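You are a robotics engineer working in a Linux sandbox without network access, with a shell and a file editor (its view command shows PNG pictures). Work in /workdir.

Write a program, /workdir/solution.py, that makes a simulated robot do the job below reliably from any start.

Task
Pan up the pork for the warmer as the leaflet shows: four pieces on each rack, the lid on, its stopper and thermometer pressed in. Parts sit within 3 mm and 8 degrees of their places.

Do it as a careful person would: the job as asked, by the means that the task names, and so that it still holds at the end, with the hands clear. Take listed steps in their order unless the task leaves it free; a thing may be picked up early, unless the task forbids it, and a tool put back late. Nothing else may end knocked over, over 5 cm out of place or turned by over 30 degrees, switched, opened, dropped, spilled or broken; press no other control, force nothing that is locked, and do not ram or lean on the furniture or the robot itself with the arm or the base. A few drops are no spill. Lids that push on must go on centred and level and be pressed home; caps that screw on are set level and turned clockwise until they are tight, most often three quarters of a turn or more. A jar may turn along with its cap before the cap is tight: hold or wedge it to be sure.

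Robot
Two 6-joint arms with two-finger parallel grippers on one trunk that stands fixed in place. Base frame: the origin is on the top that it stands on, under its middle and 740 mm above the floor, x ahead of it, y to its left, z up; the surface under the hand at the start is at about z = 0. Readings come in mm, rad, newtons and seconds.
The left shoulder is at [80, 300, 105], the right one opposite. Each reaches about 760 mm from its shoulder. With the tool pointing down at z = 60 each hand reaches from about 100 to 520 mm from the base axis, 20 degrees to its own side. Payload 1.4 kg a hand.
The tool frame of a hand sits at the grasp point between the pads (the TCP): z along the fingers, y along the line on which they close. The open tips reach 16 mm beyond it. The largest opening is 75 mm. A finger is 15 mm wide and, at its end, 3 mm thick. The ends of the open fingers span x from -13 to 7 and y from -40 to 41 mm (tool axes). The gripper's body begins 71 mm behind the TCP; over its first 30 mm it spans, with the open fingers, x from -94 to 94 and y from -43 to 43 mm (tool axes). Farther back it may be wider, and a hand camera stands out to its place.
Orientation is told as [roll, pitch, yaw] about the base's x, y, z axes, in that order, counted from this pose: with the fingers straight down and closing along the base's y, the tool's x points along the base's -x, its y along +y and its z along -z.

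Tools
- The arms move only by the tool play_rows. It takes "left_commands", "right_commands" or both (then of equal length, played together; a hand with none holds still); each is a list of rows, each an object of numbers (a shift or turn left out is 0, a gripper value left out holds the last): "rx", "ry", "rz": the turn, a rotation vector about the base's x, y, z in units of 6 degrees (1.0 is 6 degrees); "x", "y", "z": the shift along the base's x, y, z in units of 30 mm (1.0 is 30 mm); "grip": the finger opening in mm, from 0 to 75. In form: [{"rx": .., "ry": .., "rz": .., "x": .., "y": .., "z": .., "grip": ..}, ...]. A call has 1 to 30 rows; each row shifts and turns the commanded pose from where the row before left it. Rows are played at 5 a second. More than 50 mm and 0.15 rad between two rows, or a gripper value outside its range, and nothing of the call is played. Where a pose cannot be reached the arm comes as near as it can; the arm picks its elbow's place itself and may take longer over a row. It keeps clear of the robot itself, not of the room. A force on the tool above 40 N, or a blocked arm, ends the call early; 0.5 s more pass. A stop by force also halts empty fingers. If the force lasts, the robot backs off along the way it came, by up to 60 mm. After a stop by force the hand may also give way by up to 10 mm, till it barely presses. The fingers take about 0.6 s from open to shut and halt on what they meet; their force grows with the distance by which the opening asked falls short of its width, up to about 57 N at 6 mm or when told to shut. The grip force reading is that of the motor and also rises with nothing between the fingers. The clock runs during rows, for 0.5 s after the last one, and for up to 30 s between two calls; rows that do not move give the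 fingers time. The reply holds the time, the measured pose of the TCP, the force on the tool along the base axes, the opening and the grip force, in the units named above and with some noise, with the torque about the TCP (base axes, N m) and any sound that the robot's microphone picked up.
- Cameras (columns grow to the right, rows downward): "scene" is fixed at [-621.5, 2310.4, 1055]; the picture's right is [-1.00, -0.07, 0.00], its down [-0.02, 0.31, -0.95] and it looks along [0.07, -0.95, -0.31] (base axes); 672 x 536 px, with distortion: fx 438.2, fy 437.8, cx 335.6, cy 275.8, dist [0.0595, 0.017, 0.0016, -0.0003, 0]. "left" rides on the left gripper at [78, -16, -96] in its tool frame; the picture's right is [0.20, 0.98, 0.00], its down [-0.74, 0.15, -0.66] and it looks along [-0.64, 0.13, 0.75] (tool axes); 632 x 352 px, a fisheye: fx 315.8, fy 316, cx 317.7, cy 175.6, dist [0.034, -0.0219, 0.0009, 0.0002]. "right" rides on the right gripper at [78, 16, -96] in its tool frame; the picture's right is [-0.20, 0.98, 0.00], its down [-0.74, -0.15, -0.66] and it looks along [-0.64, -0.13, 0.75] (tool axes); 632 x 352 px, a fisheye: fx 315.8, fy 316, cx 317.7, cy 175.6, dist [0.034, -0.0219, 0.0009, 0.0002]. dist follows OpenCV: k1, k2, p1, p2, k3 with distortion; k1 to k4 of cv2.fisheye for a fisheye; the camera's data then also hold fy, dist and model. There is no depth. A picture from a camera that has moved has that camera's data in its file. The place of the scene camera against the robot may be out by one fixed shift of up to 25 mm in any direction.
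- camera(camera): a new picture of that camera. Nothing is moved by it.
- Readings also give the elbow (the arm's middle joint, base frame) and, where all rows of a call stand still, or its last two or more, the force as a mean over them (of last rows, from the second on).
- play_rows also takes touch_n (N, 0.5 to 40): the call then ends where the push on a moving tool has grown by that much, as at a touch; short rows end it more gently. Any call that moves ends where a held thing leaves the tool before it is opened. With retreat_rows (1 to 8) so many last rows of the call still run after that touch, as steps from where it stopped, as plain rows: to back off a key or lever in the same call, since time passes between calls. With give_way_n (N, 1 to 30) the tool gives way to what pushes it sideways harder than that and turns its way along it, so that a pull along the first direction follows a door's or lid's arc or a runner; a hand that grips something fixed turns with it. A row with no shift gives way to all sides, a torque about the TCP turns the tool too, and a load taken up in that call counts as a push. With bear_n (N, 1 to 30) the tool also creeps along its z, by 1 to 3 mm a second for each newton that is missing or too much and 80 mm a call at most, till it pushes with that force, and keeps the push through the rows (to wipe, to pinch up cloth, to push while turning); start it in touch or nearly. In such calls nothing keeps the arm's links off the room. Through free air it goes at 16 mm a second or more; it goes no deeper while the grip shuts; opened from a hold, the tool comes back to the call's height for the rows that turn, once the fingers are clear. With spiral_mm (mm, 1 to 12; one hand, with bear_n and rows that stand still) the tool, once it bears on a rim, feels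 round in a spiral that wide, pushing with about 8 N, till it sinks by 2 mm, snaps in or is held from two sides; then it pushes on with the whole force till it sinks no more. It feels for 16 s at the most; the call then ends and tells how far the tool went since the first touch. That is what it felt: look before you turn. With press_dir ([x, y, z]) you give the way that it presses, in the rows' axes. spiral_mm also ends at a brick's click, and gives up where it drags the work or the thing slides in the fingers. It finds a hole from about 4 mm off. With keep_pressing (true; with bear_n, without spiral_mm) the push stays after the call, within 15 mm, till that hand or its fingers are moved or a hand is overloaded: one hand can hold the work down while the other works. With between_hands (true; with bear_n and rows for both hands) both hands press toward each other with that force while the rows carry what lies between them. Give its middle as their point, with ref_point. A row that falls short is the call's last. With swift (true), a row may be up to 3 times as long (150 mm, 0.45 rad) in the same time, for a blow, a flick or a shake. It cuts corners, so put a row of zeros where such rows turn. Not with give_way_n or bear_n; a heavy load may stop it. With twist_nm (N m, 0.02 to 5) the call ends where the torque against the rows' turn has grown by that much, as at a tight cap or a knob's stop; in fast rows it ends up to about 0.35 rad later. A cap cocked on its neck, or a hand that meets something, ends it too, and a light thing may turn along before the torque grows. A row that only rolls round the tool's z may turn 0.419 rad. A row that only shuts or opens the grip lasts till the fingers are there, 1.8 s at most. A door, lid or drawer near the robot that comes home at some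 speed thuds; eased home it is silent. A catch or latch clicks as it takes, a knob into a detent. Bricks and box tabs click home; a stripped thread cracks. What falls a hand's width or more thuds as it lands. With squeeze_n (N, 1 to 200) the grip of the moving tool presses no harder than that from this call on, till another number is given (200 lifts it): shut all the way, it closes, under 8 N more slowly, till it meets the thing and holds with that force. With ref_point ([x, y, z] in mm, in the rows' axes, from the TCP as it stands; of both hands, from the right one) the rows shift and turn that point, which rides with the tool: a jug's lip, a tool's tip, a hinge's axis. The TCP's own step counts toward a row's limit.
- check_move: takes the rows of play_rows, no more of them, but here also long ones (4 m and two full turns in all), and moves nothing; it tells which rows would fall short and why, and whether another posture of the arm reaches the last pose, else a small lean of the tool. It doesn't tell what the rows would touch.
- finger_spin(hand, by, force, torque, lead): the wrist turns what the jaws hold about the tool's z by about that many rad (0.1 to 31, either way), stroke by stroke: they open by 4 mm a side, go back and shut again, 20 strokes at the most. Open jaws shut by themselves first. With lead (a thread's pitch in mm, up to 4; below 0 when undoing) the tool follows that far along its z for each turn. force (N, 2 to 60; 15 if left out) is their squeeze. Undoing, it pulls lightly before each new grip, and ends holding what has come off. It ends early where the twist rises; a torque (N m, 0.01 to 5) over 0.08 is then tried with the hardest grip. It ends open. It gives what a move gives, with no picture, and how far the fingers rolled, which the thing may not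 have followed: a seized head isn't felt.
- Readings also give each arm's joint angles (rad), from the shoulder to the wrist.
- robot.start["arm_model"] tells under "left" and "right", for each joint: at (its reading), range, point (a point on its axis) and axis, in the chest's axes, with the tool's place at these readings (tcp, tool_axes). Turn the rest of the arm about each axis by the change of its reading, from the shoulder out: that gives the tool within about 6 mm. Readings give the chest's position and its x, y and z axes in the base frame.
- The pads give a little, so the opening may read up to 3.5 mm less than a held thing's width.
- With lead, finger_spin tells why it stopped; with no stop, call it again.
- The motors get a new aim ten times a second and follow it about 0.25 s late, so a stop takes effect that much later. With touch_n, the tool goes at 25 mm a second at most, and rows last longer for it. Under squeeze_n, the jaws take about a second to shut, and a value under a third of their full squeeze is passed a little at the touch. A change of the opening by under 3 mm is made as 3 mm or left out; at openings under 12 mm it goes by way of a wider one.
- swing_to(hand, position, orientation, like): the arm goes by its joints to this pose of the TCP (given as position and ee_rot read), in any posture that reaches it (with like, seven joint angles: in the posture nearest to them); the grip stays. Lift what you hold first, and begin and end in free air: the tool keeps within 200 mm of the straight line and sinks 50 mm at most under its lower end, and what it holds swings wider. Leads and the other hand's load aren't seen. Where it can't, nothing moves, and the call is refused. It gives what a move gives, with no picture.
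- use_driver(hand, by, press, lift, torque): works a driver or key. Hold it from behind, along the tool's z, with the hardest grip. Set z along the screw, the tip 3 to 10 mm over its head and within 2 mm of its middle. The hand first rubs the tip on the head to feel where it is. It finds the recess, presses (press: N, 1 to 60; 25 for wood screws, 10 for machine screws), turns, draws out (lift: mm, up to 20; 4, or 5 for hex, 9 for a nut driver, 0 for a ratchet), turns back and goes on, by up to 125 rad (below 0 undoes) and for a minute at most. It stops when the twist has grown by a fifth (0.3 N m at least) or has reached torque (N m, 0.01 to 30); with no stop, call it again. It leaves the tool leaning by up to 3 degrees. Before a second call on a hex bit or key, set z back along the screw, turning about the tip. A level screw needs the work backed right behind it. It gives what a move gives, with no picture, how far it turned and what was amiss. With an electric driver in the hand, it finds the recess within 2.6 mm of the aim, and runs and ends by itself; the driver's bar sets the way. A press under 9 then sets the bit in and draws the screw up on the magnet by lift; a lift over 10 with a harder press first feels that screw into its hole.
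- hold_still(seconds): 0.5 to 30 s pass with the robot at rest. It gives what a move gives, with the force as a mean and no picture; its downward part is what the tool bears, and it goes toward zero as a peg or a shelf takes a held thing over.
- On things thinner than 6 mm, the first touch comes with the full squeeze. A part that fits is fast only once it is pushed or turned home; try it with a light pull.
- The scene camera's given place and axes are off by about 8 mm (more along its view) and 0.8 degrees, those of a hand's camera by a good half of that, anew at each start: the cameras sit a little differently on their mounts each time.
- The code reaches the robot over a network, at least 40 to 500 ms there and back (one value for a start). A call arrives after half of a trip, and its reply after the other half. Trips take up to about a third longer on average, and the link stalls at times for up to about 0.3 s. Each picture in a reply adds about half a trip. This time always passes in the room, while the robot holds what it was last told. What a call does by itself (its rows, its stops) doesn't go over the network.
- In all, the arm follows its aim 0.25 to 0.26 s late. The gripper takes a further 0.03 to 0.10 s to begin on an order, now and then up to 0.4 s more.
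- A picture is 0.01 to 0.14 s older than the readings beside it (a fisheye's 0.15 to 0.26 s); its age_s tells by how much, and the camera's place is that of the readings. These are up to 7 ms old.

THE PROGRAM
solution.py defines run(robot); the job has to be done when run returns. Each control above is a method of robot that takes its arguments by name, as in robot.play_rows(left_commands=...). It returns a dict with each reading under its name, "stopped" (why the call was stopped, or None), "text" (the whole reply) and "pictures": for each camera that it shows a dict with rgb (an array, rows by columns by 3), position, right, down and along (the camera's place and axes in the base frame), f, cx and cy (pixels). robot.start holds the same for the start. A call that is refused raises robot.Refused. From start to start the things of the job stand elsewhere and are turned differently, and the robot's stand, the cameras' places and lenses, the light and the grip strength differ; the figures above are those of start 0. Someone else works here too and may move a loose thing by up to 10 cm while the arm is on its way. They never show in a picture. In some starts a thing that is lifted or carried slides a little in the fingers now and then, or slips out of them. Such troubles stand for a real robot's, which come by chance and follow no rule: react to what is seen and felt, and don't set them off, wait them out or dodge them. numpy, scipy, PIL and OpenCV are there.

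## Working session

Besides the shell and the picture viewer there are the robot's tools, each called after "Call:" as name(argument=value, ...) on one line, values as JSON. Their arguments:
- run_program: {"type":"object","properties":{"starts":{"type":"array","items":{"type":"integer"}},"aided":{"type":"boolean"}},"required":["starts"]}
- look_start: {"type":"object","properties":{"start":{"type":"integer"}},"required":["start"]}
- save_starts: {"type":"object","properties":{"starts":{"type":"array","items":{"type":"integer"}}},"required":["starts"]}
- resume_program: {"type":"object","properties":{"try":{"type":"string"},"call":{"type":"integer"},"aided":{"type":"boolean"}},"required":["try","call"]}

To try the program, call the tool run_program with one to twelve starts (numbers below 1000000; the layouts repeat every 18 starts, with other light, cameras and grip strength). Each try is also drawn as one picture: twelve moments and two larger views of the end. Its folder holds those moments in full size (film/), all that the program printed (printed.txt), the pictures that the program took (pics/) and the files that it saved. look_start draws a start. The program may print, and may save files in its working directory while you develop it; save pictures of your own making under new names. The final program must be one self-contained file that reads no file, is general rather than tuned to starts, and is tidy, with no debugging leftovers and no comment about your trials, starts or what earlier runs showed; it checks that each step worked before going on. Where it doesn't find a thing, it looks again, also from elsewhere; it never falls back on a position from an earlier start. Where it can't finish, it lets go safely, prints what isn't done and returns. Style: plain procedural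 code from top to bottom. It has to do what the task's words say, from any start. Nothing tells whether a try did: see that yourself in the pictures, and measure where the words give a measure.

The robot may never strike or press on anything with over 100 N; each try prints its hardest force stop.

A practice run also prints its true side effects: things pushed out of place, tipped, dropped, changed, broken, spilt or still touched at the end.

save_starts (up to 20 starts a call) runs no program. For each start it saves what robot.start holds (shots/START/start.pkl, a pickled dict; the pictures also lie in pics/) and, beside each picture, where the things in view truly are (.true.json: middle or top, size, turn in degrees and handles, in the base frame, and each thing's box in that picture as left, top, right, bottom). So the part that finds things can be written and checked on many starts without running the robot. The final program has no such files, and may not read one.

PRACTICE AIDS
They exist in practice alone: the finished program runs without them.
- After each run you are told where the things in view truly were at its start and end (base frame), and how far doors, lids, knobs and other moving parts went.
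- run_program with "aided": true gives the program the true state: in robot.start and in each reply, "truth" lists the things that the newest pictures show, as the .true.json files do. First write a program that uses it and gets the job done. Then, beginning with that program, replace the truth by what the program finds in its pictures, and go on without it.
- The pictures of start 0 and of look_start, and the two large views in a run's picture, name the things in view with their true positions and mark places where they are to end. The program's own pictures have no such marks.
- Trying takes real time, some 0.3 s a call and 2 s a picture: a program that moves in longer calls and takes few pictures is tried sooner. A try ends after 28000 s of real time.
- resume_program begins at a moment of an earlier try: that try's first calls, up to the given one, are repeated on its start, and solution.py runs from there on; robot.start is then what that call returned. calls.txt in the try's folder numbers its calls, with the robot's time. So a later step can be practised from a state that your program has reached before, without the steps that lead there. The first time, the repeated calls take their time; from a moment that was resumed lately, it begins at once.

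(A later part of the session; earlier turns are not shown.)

```bash
cd /workdir; wc -l src/*.py; cat src/a_base.py src/b_models.py
```

```text
  179 src/a_base.py
  140 src/b_models.py
  169 src/c_fit.py
   72 src/d_search.py
  273 src/e_filter.py
  124 src/f_find.py
   61 src/f_roll.py
  122 src/g_space.py
  133 src/h_move.py
  235 src/i_look.py
  212 src/j_plan.py
  189 src/k_handle.py
   96 src/l_job.py
 2005 total
"""Pan up the pork: two racks with four pieces each, then the lid, its stopper and its thermometer.

Lengths are in mm and poses are 4 x 4 matrices in the frame of the table.  The hand cameras fit
models of the parts; one Kalman filter holds the poses of the parts and the errors of both arms.
"""
import re
from contextlib import suppress
from itertools import chain, islice, product

import cv2
import numpy as np
from scipy.sparse.csgraph import dijkstra
from scipy.spatial.transform import Rotation


class Record:
    """A bag of named values."""

    def __init__(self, **values):
        vars(self).update(values)


class Setback(Exception):
    """A step went wrong in a way that a fresh look and another try may mend."""


# ------------------------------------------------------------------ poses

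UP = np.array([0.0, 0.0, 1.0])
DEG = np.pi / 180


def shift(x=0.0, y=0.0, z=0.0):
    pose = np.eye(4)
    pose[:3, 3] = x, y, z
    return pose


def turn(axis, angle):
    """Rotation about axis 0, 1 or 2; an array of angles gives a stack of poses."""
    angle = np.asarray(angle, float)
    pose = np.zeros(angle.shape + (4, 4))
    i, j = (axis + 1) % 3, (axis + 2) % 3
    pose[..., axis, axis] = pose[..., 3, 3] = 1
    pose[..., i, i] = pose[..., j, j] = np.cos(angle)
    pose[..., j, i] = np.sin(angle)
    pose[..., i, j] = -np.sin(angle)
    return pose


def inverse(pose):
    return np.linalg.inv(pose)


def carry(pose, points):
    return points @ np.swapaxes(pose[..., :3, :3], -1, -2) + pose[..., None, :3, 3]


def nudge(pose, step):
    """Shift a pose by step[:3] and turn it about its own origin by the rotation vector step[3:]."""
    moved = pose.copy()
    moved[:3, :3] = cv2.Rodrigues(np.array(step[3:], float))[0] @ pose[:3, :3]
    moved[:3, 3] += step[:3]
    return moved


def difference(pose, origin):
    """The step that nudges origin to pose."""
    rotation = Rotation.from_matrix(pose[:3, :3] @ origin[:3, :3].T)
    return np.r_[pose[:3, 3] - origin[:3, 3], rotation.as_rotvec()]


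def heading(pose):
    return np.arctan2(pose[1, 0], pose[0, 0])


def length(vectors):
    return np.sqrt(np.sum(np.square(vectors), axis=-1))


def unit(vectors):
    return vectors / (length(vectors)[..., None] + 1e-9)


# ------------------------------------------------------------------ arms

SIDE = {"left": 1.0, "right": -1.0}
JOINT_LOW = np.array([-2.583, -1.536, 0.40, -1.536, 0.25, -2.059])
JOINT_HIGH = np.array([3.019, 2.059, 3.054, 1.536, 2.89, 2.059])
UPPER_ARM, FOREARM, ELBOW_BEND = 264.0, np.hypot(60, 245), np.arctan2(60, 245)
TCP_FROM_WRIST = np.array([44.0, 0.0, 166.3])
FINGERS_DOWN = turn(1, np.pi)


def mount(hand):
    return shift(60, 300 * SIDE[hand], 105)


def links(hand, joints):
    """Frames of the six links and of the tool, for one set of joint angles or a stack of them."""
    side, q = SIDE[hand], np.moveaxis(np.asarray(joints, float), -1, 0)
    frames = [mount(hand) @ turn(2, -side * q[0])]
    for step in (shift(20) @ turn(1, q[1]), shift(z=UPPER_ARM) @ turn(1, q[2]),
                 shift(-60, 0, 245) @ turn(1, q[3]), shift(z=74) @ turn(0, side * (np.pi / 2 - q[4])),
                 turn(2, -side * q[5]), shift(*TCP_FROM_WRIST)):
        frames.append(frames[-1] @ step)
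    return np.stack(frames, -3)


def solve_joints(hand, tool):
    """Joint angles for tool poses; NaN where the wrist is out of reach."""
    side = SIDE[hand]
    wrist = tool[..., :3, 3] - tool[..., :3, :3] @ TCP_FROM_WRIST - mount(hand)[:3, 3]
    azimuth = np.arctan2(wrist[..., 1], wrist[..., 0])
    local = turn(2, -azimuth) @ tool
    pitch = np.arctan2(local[..., 0, 2], local[..., 2, 2]) % (2 * np.pi)
    swing = np.arcsin(np.clip(-local[..., 1, 2], -1, 1))
    rest = turn(0, -swing) @ turn(1, -pitch) @ local
    out = np.hypot(wrist[..., 0], wrist[..., 1]) - 20 - 74 * np.sin(pitch)
    rise = wrist[..., 2] - 74 * np.cos(pitch)
    cosine = (out ** 2 + rise ** 2 - UPPER_ARM ** 2 - FOREARM ** 2) / (2 * UPPER_ARM * FOREARM)
    bend = np.arccos(np.where(np.abs(cosine) < 1, cosine, np.nan))
    shoulder = np.arctan2(out, rise) - np.arctan2(FOREARM * np.sin(bend), UPPER_ARM + FOREARM * np.cos(bend))
    elbow = bend + ELBOW_BEND
    return np.stack([-side * azimuth, shoulder, elbow, pitch - shoulder - elbow, np.pi / 2 - side * swing,
                     -side * np.arctan2(rest[..., 1, 0], rest[..., 0, 0])], -1)


def joint_room(joints):
    """Angle left to the nearest joint limit; negative where there is no solution."""
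    return np.nan_to_num(np.minimum(joints - JOINT_LOW, JOINT_HIGH - joints).min(-1), nan=-1.0)


def joint_axes(hand, frames):
    side = SIDE[hand]
    return np.stack([frames[..., link, :3, axis] * sign for link, (axis, sign) in
                     enumerate([(2, -side), (1, 1), (1, 1), (1, 1), (0, -side), (2, -side)])], -2)


def weight_torques(hand, frames, load=0.0):
    """Torque in N m that the arm's own weight and a load in kg put on each joint."""
    origins = frames[..., :3, 3]
    along = frames[..., 6, :3, 2]
    masses = [(1, 1.47, (origins[..., 1, :] + origins[..., 2, :]) / 2),
              (2, 0.98, (origins[..., 2, :] + origins[..., 3, :]) / 2),
              (3, 0.46, (origins[..., 3, :] + origins[..., 4, :]) / 2),
              (4, 0.35, origins[..., 4, :] + 10 * along),
              (5, 0.60, origins[..., 4, :] + 80 * along), (5, load, origins[..., 6, :])]
    axes, torques = joint_axes(hand, frames), np.zeros(frames.shape[:-3] + (6,))
    for link, mass, centre in masses:
        lever = centre[..., None, :] - origins[..., :link + 1, :]
        torques[..., :link + 1] += 9.81e-3 * mass * (lever[..., 0] * axes[..., :link + 1, 1]
                                                     - lever[..., 1] * axes[..., :link + 1, 0])
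    return torques


# ------------------------------------------------------------------ cameras

FOCAL, CENTRE = np.array([315.8, 316.0]), np.array([317.7, 175.6])
DISTORTION = (0.034, -0.0219, 0.0009, 0.0002)
WIDTH, HEIGHT = 632, 352


def camera_mount(hand):
    side = SIDE[hand]
    axes = [[0.2028 * side, 0.9792, 0], [-0.7386, 0.1529 * side, -0.6566], [-0.643, 0.1332 * side, 0.7542]]
    pose = shift(78, -16.2 * side, -96.3)
    pose[:3, :3] = Rotation.from_matrix(np.transpose(axes)).as_matrix()
    return pose


def project(points):
    """Pixels of points given in the frame of a hand camera."""
    radius = np.hypot(points[..., 0], points[..., 1]) + 1e-9
    angle = np.minimum(np.arctan2(radius, points[..., 2]), 1.5)
    bent = angle * np.polyval(DISTORTION[::-1] + (1.0,), angle ** 2)
    return CENTRE + FOCAL * points[..., :2] * (bent / radius)[..., None]


# ------------------------------------------------------------------ models of the things

GREY, MEAT, RED, BLUE, MOTTLE = range(5)


def strip(corners, spacing, radius=0.0, bright=0, face=(0, 0), up=UP, channel=GREY):
    """Edge samples along a polyline.

    A row holds the point, the tangent, the brighter side, the direction that it shows to, the radius
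    if it is a bright bar, and the picture channel.  Sides count outward from a counterclockwise loop.
    """
    corners = np.array(corners, float)
    steps = np.diff(corners, axis=0)
    ends = np.r_[0, np.cumsum(length(steps))]
    count = max(round(ends[-1] / spacing), 1)
    places = (np.arange(count) + 0.5) * ends[-1] / count
    index = np.searchsorted(ends, places) - 1
    tangents = unit(steps[index])
    outward = unit(np.cross(tangents, up))
    return np.column_stack([corners[index] + (places - ends[index])[:, None] * tangents, tangents, bright * outward,
                            face[0] * outward + face[1] * np.array(up), np.full(count, radius), np.full(count, channel)])


def loop(half_x, half_y, corner, z, x=0.0, y=0.0):
    """A closed counterclockwise rectangle with round corners."""
    arcs = []
    for quarter, signs in enumerate([(1, 1), (-1, 1), (-1, -1), (1, -1)]):
        angles = (quarter + np.linspace(0, 1, 7)) * np.pi / 2
        centre = np.multiply(signs, (half_x - corner, half_y - corner)) + (x, y)
        arcs.append(np.c_[centre + corner * np.c_[np.cos(angles), np.sin(angles)], np.full(7, z)])
    return np.vstack(arcs + [arcs[0][:1]])


def ring(radius, z, x=0.0, y=0.0):
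    return loop(radius, radius, radius, z, x, y)


def slab(half_x, half_y, corner, low, high, x=0.0, y=0.0, wall=np.inf):
    """An upright solid over a rounded rectangle; hollow if a wall thickness is given."""
    return np.array([x, y, (low + high) / 2, half_x - corner, half_y - corner, (high - low) / 2, corner, wall])


def distance_to(solids, points, beyond):
    """Signed distance from points to the nearest of the (pose, slabs) solids, exact up to beyond."""
    flat = points.reshape(-1, 3)
    nearest = np.full(len(flat), beyond + 1.0)
    for pose, slabs in solids:
        local = (flat - pose[:3, 3]) @ pose[:3, :3]
        size = slabs[:, 3:6] + slabs[:, 6:7] * [1, 1, 0] + beyond
        close = np.all((local > (slabs[:, :3] - size).min(0)) & (local < (slabs[:, :3] + size).max(0)), 1)
        if close.any():
            x, y, z = np.moveaxis(np.abs(local[close, None] - slabs[:, :3]) - slabs[:, 3:6], -1, 0)
            side = np.hypot(np.maximum(x, 0), np.maximum(y, 0)) + np.minimum(np.maximum(x, y), 0) - slabs[:, 6]
            side = np.maximum(side, -side - slabs[:, 7])
            gap = np.hypot(np.maximum(side, 0), np.maximum(z, 0)) + np.minimum(np.maximum(side, z), 0)
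            nearest[close] = np.minimum(nearest[close], gap.min(1))
    return nearest.reshape(points.shape[:-1])


def model(name, slabs, edges=(), bodies=(), **options):
    """A kind of thing; its origin lies on the surface that it stands on.

    slabs fill its volume, edges are its visible lines, and bodies are convex parts known by their outline.
    sketch, if given, stands in for both in the search.  twins are the moves after which it looks much the same.
    """
    traits = dict(channel=GREY, roughness=0.3, spacing=3.0, needed=0.45, period=np.pi, opaque=True, mass=0.02,
                  sketch=[], twins=[])
    return Record(name=name, slabs=np.array(slabs), edges=np.vstack([np.zeros((0, 14)), *edges]), bodies=list(bodies),
                  **{**traits, **options})


def rack_model(name, deck, half_width):
    """Wires along x at the height deck, raised cross bars, a tab in the middle and four legs."""
    bars = (-133.6, -73.5, 73.5, 133.6)
    edges = [strip([(-128, y, deck), (128, y, deck)], 8 if abs(y) == 60 else 24, 1.2) for y in range(-60, 61, 12)]
    edges += [strip([(x, -56, deck + 6.9), (x, 56, deck + 6.9)], 4, 1.5) for x in bars]
    edges += [strip([(0, -22, deck + 32.3), (0, 22, deck + 32.3)], 4, 2)]
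    slabs = [slab(136, 62, 0, deck - 2, deck + 1.5), slab(2, 25, 0, deck, deck + 33)]
    slabs += [slab(1.5, 62, 0, deck, deck + 8.5, x) for x in bars]
    slabs += [slab(2, 2, 0, 0, deck, x, y) for x in (-116, 116) for y in (2 - half_width, half_width - 2)]
    return model(name, slabs, edges, mass=0.15, twins=[shift(y=12 * wires) for wires in (-3, -2, -1, 1, 2, 3)])


def lathe(*profile):
    """Corners of a round convex body from (radius, z) pairs."""
    return np.vstack([ring(radius, z) for radius, z in profile])


def skin(profile, spacing):
    """Samples all over a loaf that is given by the half length, half width and height of its contours."""
    parts = []
    for low, high in zip(profile, profile[1:]):
        _, out, up = high - low
        count = round(np.hypot(out, up) / spacing)
        for x, y, z in low + np.outer(np.arange(count) + 0.5, high - low) / count:
            parts.append(strip(loop(x, y, y, z), spacing, face=unit(np.array([up, -out]))))
    return np.vstack(parts)


PAN_FLOOR, LOW_DECK, TALL_DECK, GRATE_TOP = 4.0, 7.9, 60.4, 18.0
GROMMET_X, GROMMET_Z, HANDLE_Z = 73.5, 78.5, 105.0
PORK_BOX, PORK_AXIS = np.array([104.0, 46.0]), 21.0
PORK_PROFILE = np.array([(30, 1, 0), (41, 12, 0.3), (46, 17, 2.5), (50.3, 19.5, 10), (50.4, 20.5, 20), (44, 17.5, 32),
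                         (33, 10.5, 38.6), (23, 0.5, 40)])
PAN = model("pan", [slab(158, 92, 39, 55, 60, wall=9), slab(151, 86, 34, 0, 55, wall=5), slab(145, 80, 30, 0, PAN_FLOOR)],
            [strip(loop(149.3, 83, 31, 59.8), 7, bright=1), strip(loop(157.6, 91.9, 39.7, 59.3), 7),
             strip(loop(146.6, 81.4, 29.6, 2.2), 7, bright=1, face=(1, -0.25))], needed=0.4)
LOW_RACK = rack_model("low rack", LOW_DECK, 62.5)
TALL_RACK = rack_model("tall rack", TALL_DECK, 76)
LID = model("lid", [slab(157, 91, 39, 0, 8), slab(148, 82, 30, 8, 40), slab(145, 79, 27, 40, 68), slab(137, 71, 20, 68, 76),
                    slab(40, 6, 6, 99, 112), slab(6, 6, 6, 76, 99, -34), slab(6, 6, 6, 76, 99, 34)],
            [strip([(-24, 0, HANDLE_Z), (24, 0, HANDLE_Z)], 3, 6)]
            + [strip(ring(8, 80.2, x), 3, bright=-1, face=(1, 0.1)) for x in (-34, 34)]
            + [strip(ring(radius, z, side * GROMMET_X), spacing, bright=bright) for side, radius, z, spacing, bright in
               ((-1, 11.3, GROMMET_Z, 3, -1), (-1, 6, 77.2, 2.4, 1), (1, 9.1, GROMMET_Z, 3, -1), (1, 2.6, 77.2, 1.6, 1))],
            [loop(157, 91.2, 39.5, 5.5),
             np.vstack([loop(144.6 + more, 78.7 + more, 27 + more, z) for more, z in ((3.9, 7), (0, 59), (-2.8, 65.7), (-14, 74.7))])],
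            sketch=[strip(loop(157, 91.2, 39.5, 5.5), 16), strip(loop(142, 76, 24, 66), 24), strip([(-30, 0, HANDLE_Z), (30, 0, HANDLE_Z)], 2, 6)]
            + [strip(ring(10, GROMMET_Z, x), 3, bright=-1) for x in (-GROMMET_X, GROMMET_X)], 
            twins=[turn(2, np.pi)], spacing=7.0, needed=0.4, mass=0.45)
GRATE = model("grate", [slab(152, 140, 4, 0, 13.5), slab(152, 128, 0, 13.5, GRATE_TOP)],
              [strip([(-146, y, 17), (146, y, 17)], 20, 1.5) for y in np.linspace(-126.4, 126.4, 15)]
              + [strip(loop(151, 137.4, 4, 11.4), 8)], needed=0.35, opaque=False)
PORK = model("pork", [slab(50, 21.5, 20, 0, 28), slab(44, 16, 15, 28, 40)],
             bodies=[np.vstack([loop(x, y, y, z) for x, y, z in PORK_PROFILE[2:-1]])], skin=skin(PORK_PROFILE, 2.5),
             channel=MEAT, roughness=2.0, spacing=4.0, needed=0.4, mass=0.1)
STOPPER = model("stopper", [slab(5.3, 5.3, 5.3, 0, 8), slab(13, 13, 13, 8, 12), slab(8.5, 8.5, 8.5, 12, 28.5)],
                bodies=[lathe((4.7, 0), (5.4, 1), (5.4, 7.9)), lathe((13, 7.9), (13, 10.9), (7.7, 13)),
                        lathe((7.7, 13), (8.7, 25.9), (7.3, 27.9))], channel=RED, spacing=1.5, period=0.0)
THERMOMETER = model("thermometer", [slab(2.2, 2.2, 2.2, 0, 21.5), slab(7.5, 7.5, 7.5, 21.5, 25.5), slab(21, 21, 21, 25.5, 38)],
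                    [strip(ring(19.1, 37.7), 1.2, bright=-1, face=(-1, 0.2)), strip(ring(21, 35.6), 2.5, bright=-1, face=(1, -0.5))],
                    [lathe((2.2, 0), (2.2, 22)), lathe((7.5, 21.5), (7.5, 26)), lathe((19.7, 25.5), (21, 27.6), (21, 35.5), (19.1, 37.7))],
                    spacing=5.0, period=0.0)
HOLDER = model("holder", [slab(60, 22, 0, 0, 30), slab(81, 11, 0, 0, 5)],
               bodies=[np.vstack([loop(58.5, 20.5, 0, z) for z in (0, 30)])], channel=BLUE, roughness=1.0, needed=0.35)
LEAFLET = model("leaflet", [slab(212, 96 - z / 4, 0, z, z + 45, y=z / 4) for z in range(0, 265, 45)],
                [strip([(-210, -94, 3), (210, -94, 3), (210, 42, 265), (-210, 42, 265), (-210, -94, 3)], 12,
                       bright=-1, up=(0, -0.89, 0.46))], roughness=2.0, needed=0.35, period=2 * np.pi)
```

```bash
cd /workdir; cat src/c_fit.py src/d_search.py src/e_filter.py
```

```text
# ------------------------------------------------------------------ fitting a model to a picture

NEAR = np.array([5, 5, 7, 2 * DEG, 2 * DEG, 3 * DEG])


def carry_edges(pose, edges):
    directions = edges[:, 3:12].reshape(-1, 3, 3) @ pose[:3, :3].T
    return np.hstack([carry(pose, edges[:, :3]), directions.reshape(-1, 9), edges[:, 12:]])


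def edges_of(kind, pose, camera):
    """The model's edges in the table frame, with the outline that its round bodies show to this camera."""
    return carry_edges(pose, np.vstack([kind.edges] + outline(kind, (inverse(pose) @ camera)[:3, 3])))


def outline(kind, eye):
    """Edge samples round the union of the model's convex bodies, as seen from eye."""
    ahead = unit(-eye)
    across = unit(np.cross(ahead, np.eye(3)[np.argmin(np.abs(ahead))]))
    plane = np.stack([across, np.cross(ahead, across)], 1)
    rims = []
    for body in kind.bodies:
        depths = (body - eye) @ ahead / length(eye)
        flat = np.float32((body - eye) @ plane / depths[:, None])
        order = cv2.convexHull(flat, returnPoints=False)[:, 0]
        order = np.r_[order, order[0]]
        rims.append((flat[order], depths[order]))
    parts = []
    for flat, depths in rims:
        part = strip(flat @ plane.T, kind.spacing, bright=0 if kind.channel == GREY else -1, up=ahead, channel=kind.channel)
        ends = np.r_[0, np.cumsum(length(np.diff(flat, axis=0)))]
        depth = np.interp((np.arange(len(part)) + 0.5) * ends[-1] / len(part), ends, depths)
        clear = np.ones(len(part), bool)
        for other, _ in rims:
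            if other is not flat:
                clear &= [cv2.pointPolygonTest(other, point, True) < -0.3 for point in (part[:, :3] @ plane).tolist()]
        part[:, :3] = eye + (part[:, :3] - eye) * depth[:, None]
        parts.append(part[clear])
    return parts


def sample(image, pixels):
    flat = np.float32(pixels).reshape(len(pixels), -1, 2)
    return cv2.remap(image, flat, None, cv2.INTER_LINEAR, borderMode=cv2.BORDER_REPLICATE).reshape(pixels.shape[:-1])


def in_picture(view, points):
    """Which points lie in the part of the picture that the fingers leave free."""
    pixels = project(carry(inverse(view.camera), points))
    inside = np.all((pixels > 0) & (pixels < [WIDTH - 1, HEIGHT - 1]), -1)
    columns, rows = np.moveaxis(np.where(inside[..., None], pixels, 0).round().astype(int), -1, 0)
    return inside & view.free[rows, columns]


def facing(view, edges):
    back = unit(view.camera[:3, 3] - edges[:, :3])
    return (np.sum(back * edges[:, 9:12], 1) >= 0) & (length(np.cross(back, edges[:, 3:6])) > 0.2)


def in_sight(view, edges, screens=(), backdrops=()):
    """Which edge samples face the camera, lie in the picture, are behind no screen and before no backdrop."""
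    back = view.camera[:3, 3] - edges[:, :3]
    seen = facing(view, edges) & in_picture(view, edges[:, :3])
    for solids, steps in ((screens, np.r_[0, np.geomspace(4, 260, 24)]), (backdrops, -np.arange(5, 200, 12))):
        if len(solids) and seen.any():
            steps = np.minimum(steps, length(back[seen])[:, None] - 30)
            rays = edges[seen, None, :3] + steps[..., None] * unit(back[seen])[:, None]
            seen[seen] = distance_to(solids, rays, 1).min(1) > 1
    return seen


def profiles(view, edges, centre, reach):
    """How strongly each edge shows at half-pixel steps across it, and how a change of pose moves it."""
    into_camera = inverse(view.camera)
    points = edges[:, :3]
    pixels = project(carry(into_camera, points))
    slopes = np.stack([project(carry(into_camera, points + step)) - pixels for step in np.eye(3)], 1)
    along = unit(np.einsum("ni,nij->nj", edges[:, 3:6], slopes))
    across = along[:, ::-1] * [1, -1]
    gradient = np.einsum("nij,nj->ni", slopes, across)
    offsets = np.arange(-reach, reach + 0.1, 0.5)
    is_bar = edges[:, 12] > 0
    half_width = np.where(is_bar, np.maximum(length(gradient) * edges[:, 12], 0.9), 0)
    sides = np.stack([-half_width + 0.8, -half_width - 0.8, half_width + 0.8, half_width - 0.8], 1)
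    spots = (pixels[:, None, None, None] + (sides[:, :, None] + offsets)[..., None, None] * across[:, None, None, None]
             + np.array([-1.5, 0, 1.5])[:, None] * along[:, None, None, None])
    values = np.zeros(spots.shape[:3])
    for channel in np.unique(edges[:, 13]).astype(int):
        chosen = edges[:, 13] == channel
        values[chosen] = sample(view.images[channel], spots[chosen]).mean(-1)
    rise, fall = values[:, 0] - values[:, 1], values[:, 3] - values[:, 2]
    sign = np.sign(np.sum(gradient * edges[:, 6:9], 1))[:, None]
    strength = np.where(is_bar[:, None], (rise + fall) / 2 - np.abs(rise - fall) / 4,
                        np.where(sign == 0, np.abs(rise), rise * sign))
    return strength, np.hstack([gradient, np.cross(points - centre, gradient)])


def peaks(strength):
    """Offsets in pixels and weights of the local maxima of each profile."""
    before, here, after = strength[:, :-2], strength[:, 1:-1], strength[:, 2:]
    is_peak = (here >= before) & (here > after) & (here > 0.025)
    offsets = (np.arange(here.shape[1]) - (here.shape[1] - 1) / 2) / 2
    offsets = offsets + 0.25 * (before - after) / np.minimum(before - 2 * here + after, -1e-6)
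    return np.where(is_peak, offsets, 0), np.where(is_peak, np.tanh(here / 0.12), 0)


def best_guess(strength, jacobian, spread):
    """The change of pose, drawn from its spread, that puts the most samples on edges."""
    random = np.random.default_rng(0)
    root, rows = np.linalg.cholesky(spread), np.arange(len(strength))
    response = np.float32(np.pad(np.tanh(np.maximum(strength, 0) / 0.15), ((0, 0), (1, 1))))
    middle = response.shape[1] // 2
    chosen = np.zeros((1, 6))
    for size, count in ((1.1, 1500), (0.45, 60), (0.2, 50), (0.08, 40)):
        smooth = cv2.GaussianBlur(response, (0, 1), max(size * middle / 16, 1), sigmaY=0.01)
        draws = np.vstack([chosen, (chosen + size * random.normal(size=(count, len(chosen), 6))).reshape(-1, 6)])
        columns = np.clip(np.rint(2 * draws @ (jacobian @ root).T).astype(int) + middle, 0, 2 * middle)
        scores = smooth[rows, columns].mean(1) - 0.002 * length(draws) ** 2
        chosen = draws[np.argsort(-scores)[:10]]
    return root @ chosen[0]


def fit(view, kind, expected, spread, hidden_by=(), start=None):
    """Fit a model near its expected pose, or near start; gives the pose, its spread and how well it matched.

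    score is the part of the visible edges that was found beyond chance, share the part that was visible.
    """
    pose, firmness = expected if start is None else start, np.linalg.inv(spread)
    for stage, width in enumerate((0, 1.5, 1.0, 0.7)):
        edges = edges_of(kind, pose, view.camera)
        if stage < 2 or kind.bodies:
            seen = in_sight(view, edges, *hidden_by)
        if seen.sum() < 12:
            return Record(pose=expected, score=0.0, share=0.0, surprise=0.0)
        share, edges = seen.sum() / max(facing(view, edges).sum(), seen.sum()), edges[seen]
        if stage == 0:
            jacobian = profiles(view, edges, pose[:3, 3], 0)[1]
            near = spread if start is None else np.linalg.inv(firmness + np.diag(NEAR ** -2.0))
            reach = np.ceil(min(3 * np.percentile(np.sqrt(np.sum(jacobian @ near * jacobian, 1)), 80), 30))
            if reach > 3:
                pose = nudge(pose, best_guess(*profiles(view, edges, pose[:3, 3], reach), near))
            continue
        slack = np.hypot(1, kind.roughness * FOCAL[0] / np.median(length(edges[:, :3] - view.camera[:3, 3])))
        width *= slack
        reach = np.ceil(5 * width)
        strength, jacobian = profiles(view, edges, pose[:3, 3], reach)
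        offsets, weights = peaks(strength)
        so_far, step = difference(pose, expected), np.zeros(6)
        for _ in range(4):
            belief = weights * np.exp(-0.5 * ((offsets - (jacobian @ step)[:, None]) / width) ** 2)
            total = belief.sum(1)
            trust = total / (total + 0.15) / slack ** 2
            target = np.sum(belief * offsets, 1) / (total + 1e-9)
            information = firmness + jacobian.T @ (jacobian * trust[:, None])
            step = np.linalg.solve(information, jacobian.T @ (trust * target) - firmness @ so_far)
        pose = nudge(pose, step)
    chance = min(weights.sum(1).mean() * 1.25 * width / (reach - 0.5), 0.8)
    step = difference(pose, expected)
    return Record(pose=pose, spread=np.linalg.inv(information), step=step, surprise=step @ firmness @ step,
                  score=(belief.max(1).mean() - chance) / (1 - chance), share=share, edges=edges, found=belief.max(1))


def best_twin(view, kind, pose, hidden_by):
    """Of a pose and those in which the thing looks much the same, the move to the one that matches best, and its fit."""
    moves = [np.eye(4), *kind.twins]
    fits = [fit(view, kind, pose @ move, np.diag(NEAR / 5) ** 2, hidden_by) for move in moves]
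    return max(zip(moves, fits), key=lambda pair: pair[1].score * pair[1].share ** 0.1)


# ------------------------------------------------------------------ searching a picture

CELL, MARGIN = 6.0, 40
DIRECTIONS = np.arange(12) * np.pi / 12


def ground(centre, radius, z, cell):
    """A level square grid of points, indexed by x and then by y."""
    steps = np.arange(-radius, radius, cell) + cell / 2
    x, y = np.meshgrid(centre[0] + steps, centre[1] + steps, indexing="ij")
    return np.stack([x, y, np.full_like(x, z)], -1)


def edge_maps(view, channel, centre, radius, z):
    """Per direction and per cell of a level plane: how clearly a step up, a step down, a bar or any step shows."""
    points = ground(centre, radius, z, CELL / 2)
    seen = in_picture(view, points) & (length(points - view.camera[:3, 3]) < 750)
    flat = sample(view.images[channel], project(carry(inverse(view.camera), points)))
    dx, dy, dxx, dyy, dxy = (cv2.Sobel(flat, -1, in_y, in_x, scale=0.25)
                             for in_x, in_y in ((1, 0), (0, 1), (2, 0), (0, 2), (1, 1)))
    slope, twist = np.hypot(dx, dy) + 1e-6, np.hypot(dxx - dyy, 2 * dxy) + 1e-6
    step_size = np.tanh(slope / 0.15) * seen
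    bar_size = np.tanh(np.maximum(twist - dxx - dyy, 0) / 0.4) * seen
    maps = []
    for angle in np.float32(DIRECTIONS):
        cosine = (dx * np.cos(angle) + dy * np.sin(angle)) / slope
        double = ((dyy - dxx) * np.cos(2 * angle) - 2 * dxy * np.sin(2 * angle)) / twist
        layers = [size * np.maximum(1 - (1 - agreement) / fade, 0) for size, agreement, fade in
                  ((step_size, cosine, 0.1), (step_size, -cosine, 0.1), (bar_size, double, 0.4))]
        maps.append([cv2.dilate(layer, np.ones((4, 4)))[1::2, 1::2] for layer in layers])
    maps = np.array(maps)
    maps = np.concatenate([maps, maps[:, :2].max(1, keepdims=True)], 1)
    return np.int8(100 * (maps - 0.6 * maps.mean(0)))


def template(kind, rest):
    """About a hundred edge samples that show from anywhere above a thing."""
    if kind.sketch and rest[2, 2] > 0.99:
        return np.vstack(kind.sketch) + np.eye(14)[2] * rest[2, 3]
    edges = edges_of(kind, rest, shift(z=2000))
    if kind.bodies:
        edges[len(kind.edges):, 2] = edges[len(kind.edges):, 2].mean()
    edges = edges[edges[:, 11] >= 0]
    return edges[::max(len(edges) // 110, 1)]


def search(view, kind, rest, centre, radius, count, cache):
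    """The turns and level shifts of the pose rest, within radius of centre, that best explain a picture."""
    size = 2 * round(radius / CELL)
    edges = template(kind, rest)
    levels = [(kind.channel, z) for z in np.round(edges[:, 2] / 16 + 0.01) * 16]
    for channel, z in set(levels) - set(cache):
        cache[channel, z] = edge_maps(view, channel, centre, (size / 2 + MARGIN) * CELL, z)
    normals = np.cross(edges[:, 3:6], UP)
    polarity = np.sign(np.sum(normals * edges[:, 6:9], 1))
    yaws = np.arange(0, (kind.period if rest[2, 2] > 0.99 else 2 * np.pi) + 0.01, 4 * DEG)
    scores = np.zeros((len(yaws), size, size), np.int16)
    for score, yaw in zip(scores, yaws):
        cells = np.rint(carry(turn(2, yaw), edges[:, :3])[:, :2] / CELL).astype(int) + MARGIN
        facing = np.rint((np.arctan2(normals[:, 1], normals[:, 0]) + yaw + np.pi * (polarity < 0)) * 12 / np.pi) % 24
        layers = np.where(edges[:, 12] > 0, 2, np.where(polarity == 0, 3, facing // 12))
        for (i, j), level, direction, layer in zip(cells.tolist(), levels, (facing % 12).astype(int), layers.astype(int)):
            score += cache[level][direction, layer, i:i + size, j:j + size]
    best, best_yaw, poses = scores.max(0), yaws[scores.argmax(0)], []
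    while len(poses) < count and best.max() > 15 * len(edges):
        i, j = np.unravel_index(best.argmax(), best.shape)
        x, y = centre[:2] + (np.array([i, j]) - size / 2 + 0.5) * CELL
        poses.append(shift(x, y) @ turn(2, best_yaw[i, j]) @ rest)
        best[max(i - 4, 0):i + 5, max(j - 4, 0):j + 5] = 0
    return poses


# ------------------------------------------------------------------ the estimate of arms and things

# An arm's errors: joint offsets, joint give per N m, a drift that fades with posture, and its mount.
OFFSETS, GIVE, DRIFT, BASE = slice(0, 6), slice(6, 12), slice(12, 18), slice(18, 24)
USUAL_ERRORS = np.r_[np.r_[np.zeros(6), 0, 0.06, 0, 0.15, 0.75, 0, np.zeros(6)] * DEG, 2.8, 0, -1, 0, -0.87 * DEG, 0]
ERROR_SIZES = np.r_[np.r_[0.6, 0.6, 0.7, 2.7, 1.8, 2.7, 0.001, 0.03, 0.03, 0.2, 0.25, 0.3,
                          0.1, 0.08, 0.1, 0.15, 0.15, 0.15] * DEG, 11, 4, 4, np.array([0.3, 0.55, 0.1]) * DEG]
BACKLASH = np.array([0.14, 0, 0, 0, 0.04, 0.04]) * DEG
MOUNT_SIZES = np.array([6, 5, 6, 0.5 * DEG, 0.5 * DEG, 0.5 * DEG])


def new_world(robot):
    arms = {hand: Record(hand=hand, errors=USUAL_ERRORS.copy(), slot=slice(24 * index, 24 * index + 24),
                         camera=camera_mount(hand), mount_spread=np.diag(MOUNT_SIZES ** 2), mounted=False, held=None,
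                         joints=np.zeros(6), last_look=np.zeros(6), slack=np.zeros(6), failures=[])
            for index, hand in enumerate(SIDE)}
    world = Record(robot=robot, arms=arms, things=[], spread=np.diag(np.tile(ERROR_SIZES, 2) ** 2),
                   unexplored=[], random=np.random.default_rng(0))
    note(world, robot.start)
    return world


def note(world, reply):
    """Take in the readings of a reply."""
    for hand, arm in world.arms.items():
        joints = np.delete(reply[hand + "_joint angles"], 2)
        arm.slack = np.clip(arm.slack - (joints - arm.joints), -BACKLASH, BACKLASH)
        arm.joints, arm.opening = joints, reply[hand + "_grip_width"]
        if arm.held:
            move(world, arm.held, tool_pose(arm) @ arm.held.grip)
    return reply


def riders(world, thing):
    """The things that have been put on or into this one."""
    direct = [other for other in world.things if other.place and other.place.parent is thing]
    return direct + [rider for other in direct for rider in riders(world, other)]


def move(world, thing, pose):
    """Give a thing a new pose; what it carries goes along."""
    change = pose @ inverse(thing.pose)
    for moved in [thing, *riders(world, thing)]:
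        moved.pose = change @ moved.pose


def joint_errors(arm, joints, load=None):
    load = (arm.held.kind.mass if arm.held else 0.0) if load is None else load
    return arm.errors[OFFSETS] + arm.errors[DRIFT] + arm.errors[GIVE] * weight_torques(arm.hand, links(arm.hand, joints), load)


def mount_error(arm):
    return nudge(mount(arm.hand), arm.errors[BASE]) @ inverse(mount(arm.hand))


def true_links(arm, joints):
    """Where the links truly are at these joint readings."""
    return mount_error(arm) @ links(arm.hand, joints + joint_errors(arm, joints))


def tool_pose(arm):
    return true_links(arm, arm.joints + arm.slack)[6]


def joints_for(arm, tool):
    """The joint readings at which the tool truly has this pose."""
    joints = solve_joints(arm.hand, inverse(mount_error(arm)) @ tool)
    return joints - joint_errors(arm, joints)


def turned_spread(pose, sizes):
    """The spread in table axes of errors whose sizes are given along the pose's heading."""
    axes = np.kron(np.eye(2), turn(2, heading(pose))[:3, :3])
    return axes @ np.diag(np.square(sizes)) @ axes.T


def add_thing(world, kind):
    count = len(world.spread)
    world.spread = np.pad(world.spread, (0, 6))
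    world.things.append(Record(kind=kind, slot=slice(count, count + 6), pose=None, place=None, seen=False, checked=False,
                               covered=False, snapped=False, corrections=0,
                               odds=np.float64(ROLLS == 0), outline_odds=1.0, lay=np.full(3, np.inf)))
    return world.things[-1]


def forget(world, thing, pose, sizes):
    """Start a thing's estimate anew at this pose."""
    thing.pose, thing.checked = pose, False
    world.spread[thing.slot] = world.spread[:, thing.slot] = 0
    world.spread[thing.slot, thing.slot] = turned_spread(pose, sizes)


def loosen(world, thing, sizes):
    world.spread[thing.slot, thing.slot] += turned_spread(thing.pose, sizes)


def solids(things):
    return [(thing.pose, thing.kind.slabs) for thing in things if thing.pose is not None]


def blinds(world, thing):
    """The solids that may hide a thing, and those against which its outline would not show."""
    others = [other for other in world.things if other is not thing]
    return (solids(other for other in others if other.kind.opaque),
            solids(other for other in others if other.kind.channel == thing.kind.channel != GREY))


def aim(world, view):
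    """Bring a view's camera pose up to date; the drift of other postures is forgotten on the way."""
    arm = view.arm
    kept = np.exp(-length(view.joints - arm.last_look) / 1.2)
    arm.last_look = view.joints
    arm.errors[DRIFT] *= kept
    index = np.arange(arm.slot.start, arm.slot.stop)[DRIFT]
    world.spread[index] *= kept
    world.spread[:, index] *= kept
    world.spread[index, index] += (1 - kept ** 2) * ERROR_SIZES[DRIFT] ** 2
    view.camera = true_links(arm, view.joints)[6] @ arm.camera


def arm_effect(world, arm, joints, point):
    """How the errors of the estimate shift and turn a point that rides with the hand."""
    frames = true_links(arm, joints)
    axes = joint_axes(arm.hand, frames)
    by_joint = np.hstack([np.cross(axes, point - frames[:6, :3, 3]), axes]).T
    by_mount = np.eye(6)
    by_mount[:3, 3:] = np.cross(np.eye(3), point - mount(arm.hand)[:3, 3]).T
    effect = np.zeros((6, len(world.spread)))
    effect[:, arm.slot] = np.hstack([by_joint, by_joint * weight_torques(arm.hand, frames), by_joint, by_mount])
    return effect


def is_exact(kind):
    """Whether a model is so true to its thing that any view of it tells where it is."""
    return kind.roughness < 1


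def fit_noise(kind, ray):
    """What a fit to one picture may be off by, for the model is not exact; most of it along the ray."""
    span = length(kind.slabs[:, 3:5] + kind.slabs[:, 6:7]).max()
    error = kind.roughness / 1.5 + length(ray) / 1500
    noise = np.diag(np.square([error] * 3 + [2 * error / span] * 2 + [error / span]))
    noise[:3, :3] += np.outer(ray, ray) * (error / span) ** 2
    return noise


def absorb(world, effect, spread, step, new_spread):
    """Kalman update: a quantity that was expected with this spread has moved by step and has new_spread."""
    gain = np.linalg.solve(spread, effect @ world.spread).T
    change = gain @ step
    world.spread -= gain @ (spread - new_spread) @ gain.T
    world.spread = (world.spread + world.spread.T) / 2
    for arm in world.arms.values():
        arm.errors = arm.errors + change[arm.slot]
    for thing in world.things:
        if thing.pose is not None:
            thing.pose = nudge(thing.pose, change[thing.slot])


def examine(world, view, thing, start=None):
    """Fit a thing where it is expected."""
    aim(world, view)
    centre = thing.pose[:3, 3]
    effect = -arm_effect(world, view.arm, view.joints, centre)
    effect[:, thing.slot] = np.eye(6)
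    spread = effect @ world.spread @ effect.T + fit_noise(thing.kind, centre - view.camera[:3, 3])
    found = fit(view, thing.kind, thing.pose, spread, blinds(world, thing), start)
    found.good = found.score > thing.kind.needed and found.share > 0.15 and found.surprise < 28
    found.effect, found.prior = effect, spread
    return found


def observe(world, view, thing, start=None):
    """Fit a thing where it is expected and, if it is there, learn from the fit."""
    found = examine(world, view, thing, start)
    if found.good:
        absorb(world, found.effect, found.prior, found.step, found.spread)
    return found


def measure_pork(world, view, thing):
    """Centre a piece between its extremes as seen from above: the pieces differ in shape but fill the same box."""
    aim(world, view)
    grid = ground((0, 0), 64, 18, 0.5)[:, 68:-68]
    meat = sample(view.images[MEAT], project(carry(inverse(view.camera) @ thing.pose, grid))) > 0.5
    labels = cv2.connectedComponents(cv2.morphologyEx(np.uint8(meat), cv2.MORPH_OPEN, np.ones((5, 5))))[1]
    spots = grid[labels == np.bincount(labels[labels > 0], minlength=2).argmax()][:, :2]
    if len(spots) < 100:
        return
    note_outline(thing, spots)
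    excess = np.abs(np.ptp(spots, axis=0) - PORK_BOX)
    effect = -arm_effect(world, view.arm, view.joints, thing.pose[:3, 3])
    effect[:, thing.slot] = np.eye(6)
    effect = thing.pose[:3, :2].T @ effect[:3]
    noise = np.diag(np.array([0.6, 0.9]) ** 2 + (excess / 3) ** 2 + (excess / 4) ** 4)
    spread = effect @ world.spread @ effect.T + noise
    absorb(world, effect, spread, (spots.min(0) + spots.max(0)) / 2, np.zeros((2, 2)))


def remember(world):
    return world.spread.copy(), [(item, vars(item).copy()) for item in [*world.arms.values(), *world.things]]


def recall(world, memory):
    world.spread = memory[0].copy()
    for item, fields in memory[1]:
        vars(item).update(fields)


# ------------------------------------------------------------------ pictures

FINGER = np.array([(6.7, 0, 16), (6.7, 2.6, 16), (-5.5, 0, 16), (-5.5, 2.6, 16),
                   (6.7, 0, -10.4), (6.7, 7.5, -10.4), (-27, 0, -10.4), (-27, 7.5, -10.4),
                   (6.7, 2, -53.3), (6.7, 25.5, -53.3), (-64, 2, -53.3), (-64, 25.5, -53.3),
                   (6.7, 2, -72), (6.7, 25.5, -72), (-64, 2, -72), (-64, 25.5, -72)])


def free_pixels(arm):
    """The part of the picture that the gripper does not cover."""
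    free = np.ones((HEIGHT, WIDTH), np.uint8)
    parts = [FINGER[rows] * [1, side, 1] + [0, side * arm.opening / 2, 0]
             for side in (1, -1) for rows in (slice(0, 8), slice(4, 16))]
    shares = np.linspace(0, 1, 5)[:, None, None, None]
    for corners in parts + [loop(45, 48, 0, -60, -38)[::7], loop(45, 48, 0, -75, -38)[::7]]:
        dense = (shares * corners + (1 - shares) * corners[:, None]).reshape(-1, 3)
        cv2.fillConvexPoly(free, cv2.convexHull(project(carry(inverse(arm.camera), dense)).astype(np.int32)), 0)
    return cv2.erode(free, np.ones((9, 9)), borderValue=0) > 0


def blur(image, sigma):
    return cv2.GaussianBlur(np.float32(image), (0, 0), sigma)


def spread_out(image, size):
    return cv2.dilate(image, np.ones((size, size)))


def channels(rgb):
    """Local contrast, three cuts of a redness that is blind to grey, brass and colour cast, and a mottle without glints."""
    grey, smooth = blur(rgb.mean(2), 0.5) + 12, blur(rgb, 0.7)
    redness = np.log(smooth + 12) @ np.float32([1, -1.6, 0.6])
    cast = np.median(redness[np.abs(redness - np.percentile(redness[::5], 30)) < 0.1])
    redness -= cast
    meat = blur(cv2.medianBlur(4 * np.clip(redness, 0.08, 0.24), 5), 0.7)
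    red = np.maximum(smooth @ np.float32([np.exp(-cast), -1.6, 0.6]), 0)
    red *= spread_out(np.clip(4 * redness - 1.4, 0, 1), 9) / np.maximum(blur(spread_out(red, 15), 5), 15)
    mottle = np.log(np.maximum(rgb @ np.array([1, 0, -0.7]), 0) + 15)
    return [grey / blur(grey, 12), meat, red, np.clip(-3 * redness, 0.1, 0.7), blur(mottle, 1.5) - blur(mottle, 10)]


def take_view(world, arm):
    rgb = world.robot.camera(camera=arm.hand)["pictures"][arm.hand]["rgb"]
    view = Record(arm=arm, joints=arm.joints + arm.slack, free=free_pixels(arm), images=channels(rgb))
    aim(world, view)
    return view


def find_camera_mount(arm, view):
    """Correct the camera's place on the hand from the edges of the open fingers."""
    edges = []
    for side in (1, -1):
        corners = FINGER * [1, side, 1] + [0, side * arm.opening / 2, 0]
        far_edge = [(-5.6, side * arm.opening / 2, 15.3), (-48, side * (arm.opening / 2 + 2.2), -34.6)]
        edges += [strip(corners[[0, 1, 5, 9]], 2, bright=-side, up=(1, 0, 0)), strip(far_edge, 3, bright=side, up=(1, 0, 0))]
    on_hand = Record(camera=arm.camera, images=view.images, free=np.indices((HEIGHT, WIDTH))[0] < 295)
    starts = [None] if arm.mounted else [shift(*arm.camera[:3, :3] @ step) for step in product((-6, 6), (-6, 6), (-20, -10, 0, 10, 20))]
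    found = max((fit(on_hand, model("fingers", [], edges), np.eye(4), arm.mount_spread, start=start) for start in starts),
                key=lambda found: found.score)
    if found.score > 0.55 and found.surprise < 28:
        arm.camera, arm.mounted = inverse(found.pose) @ arm.camera, True
        arm.mount_spread = found.spread + np.diag((MOUNT_SIZES / 30) ** 2)
```

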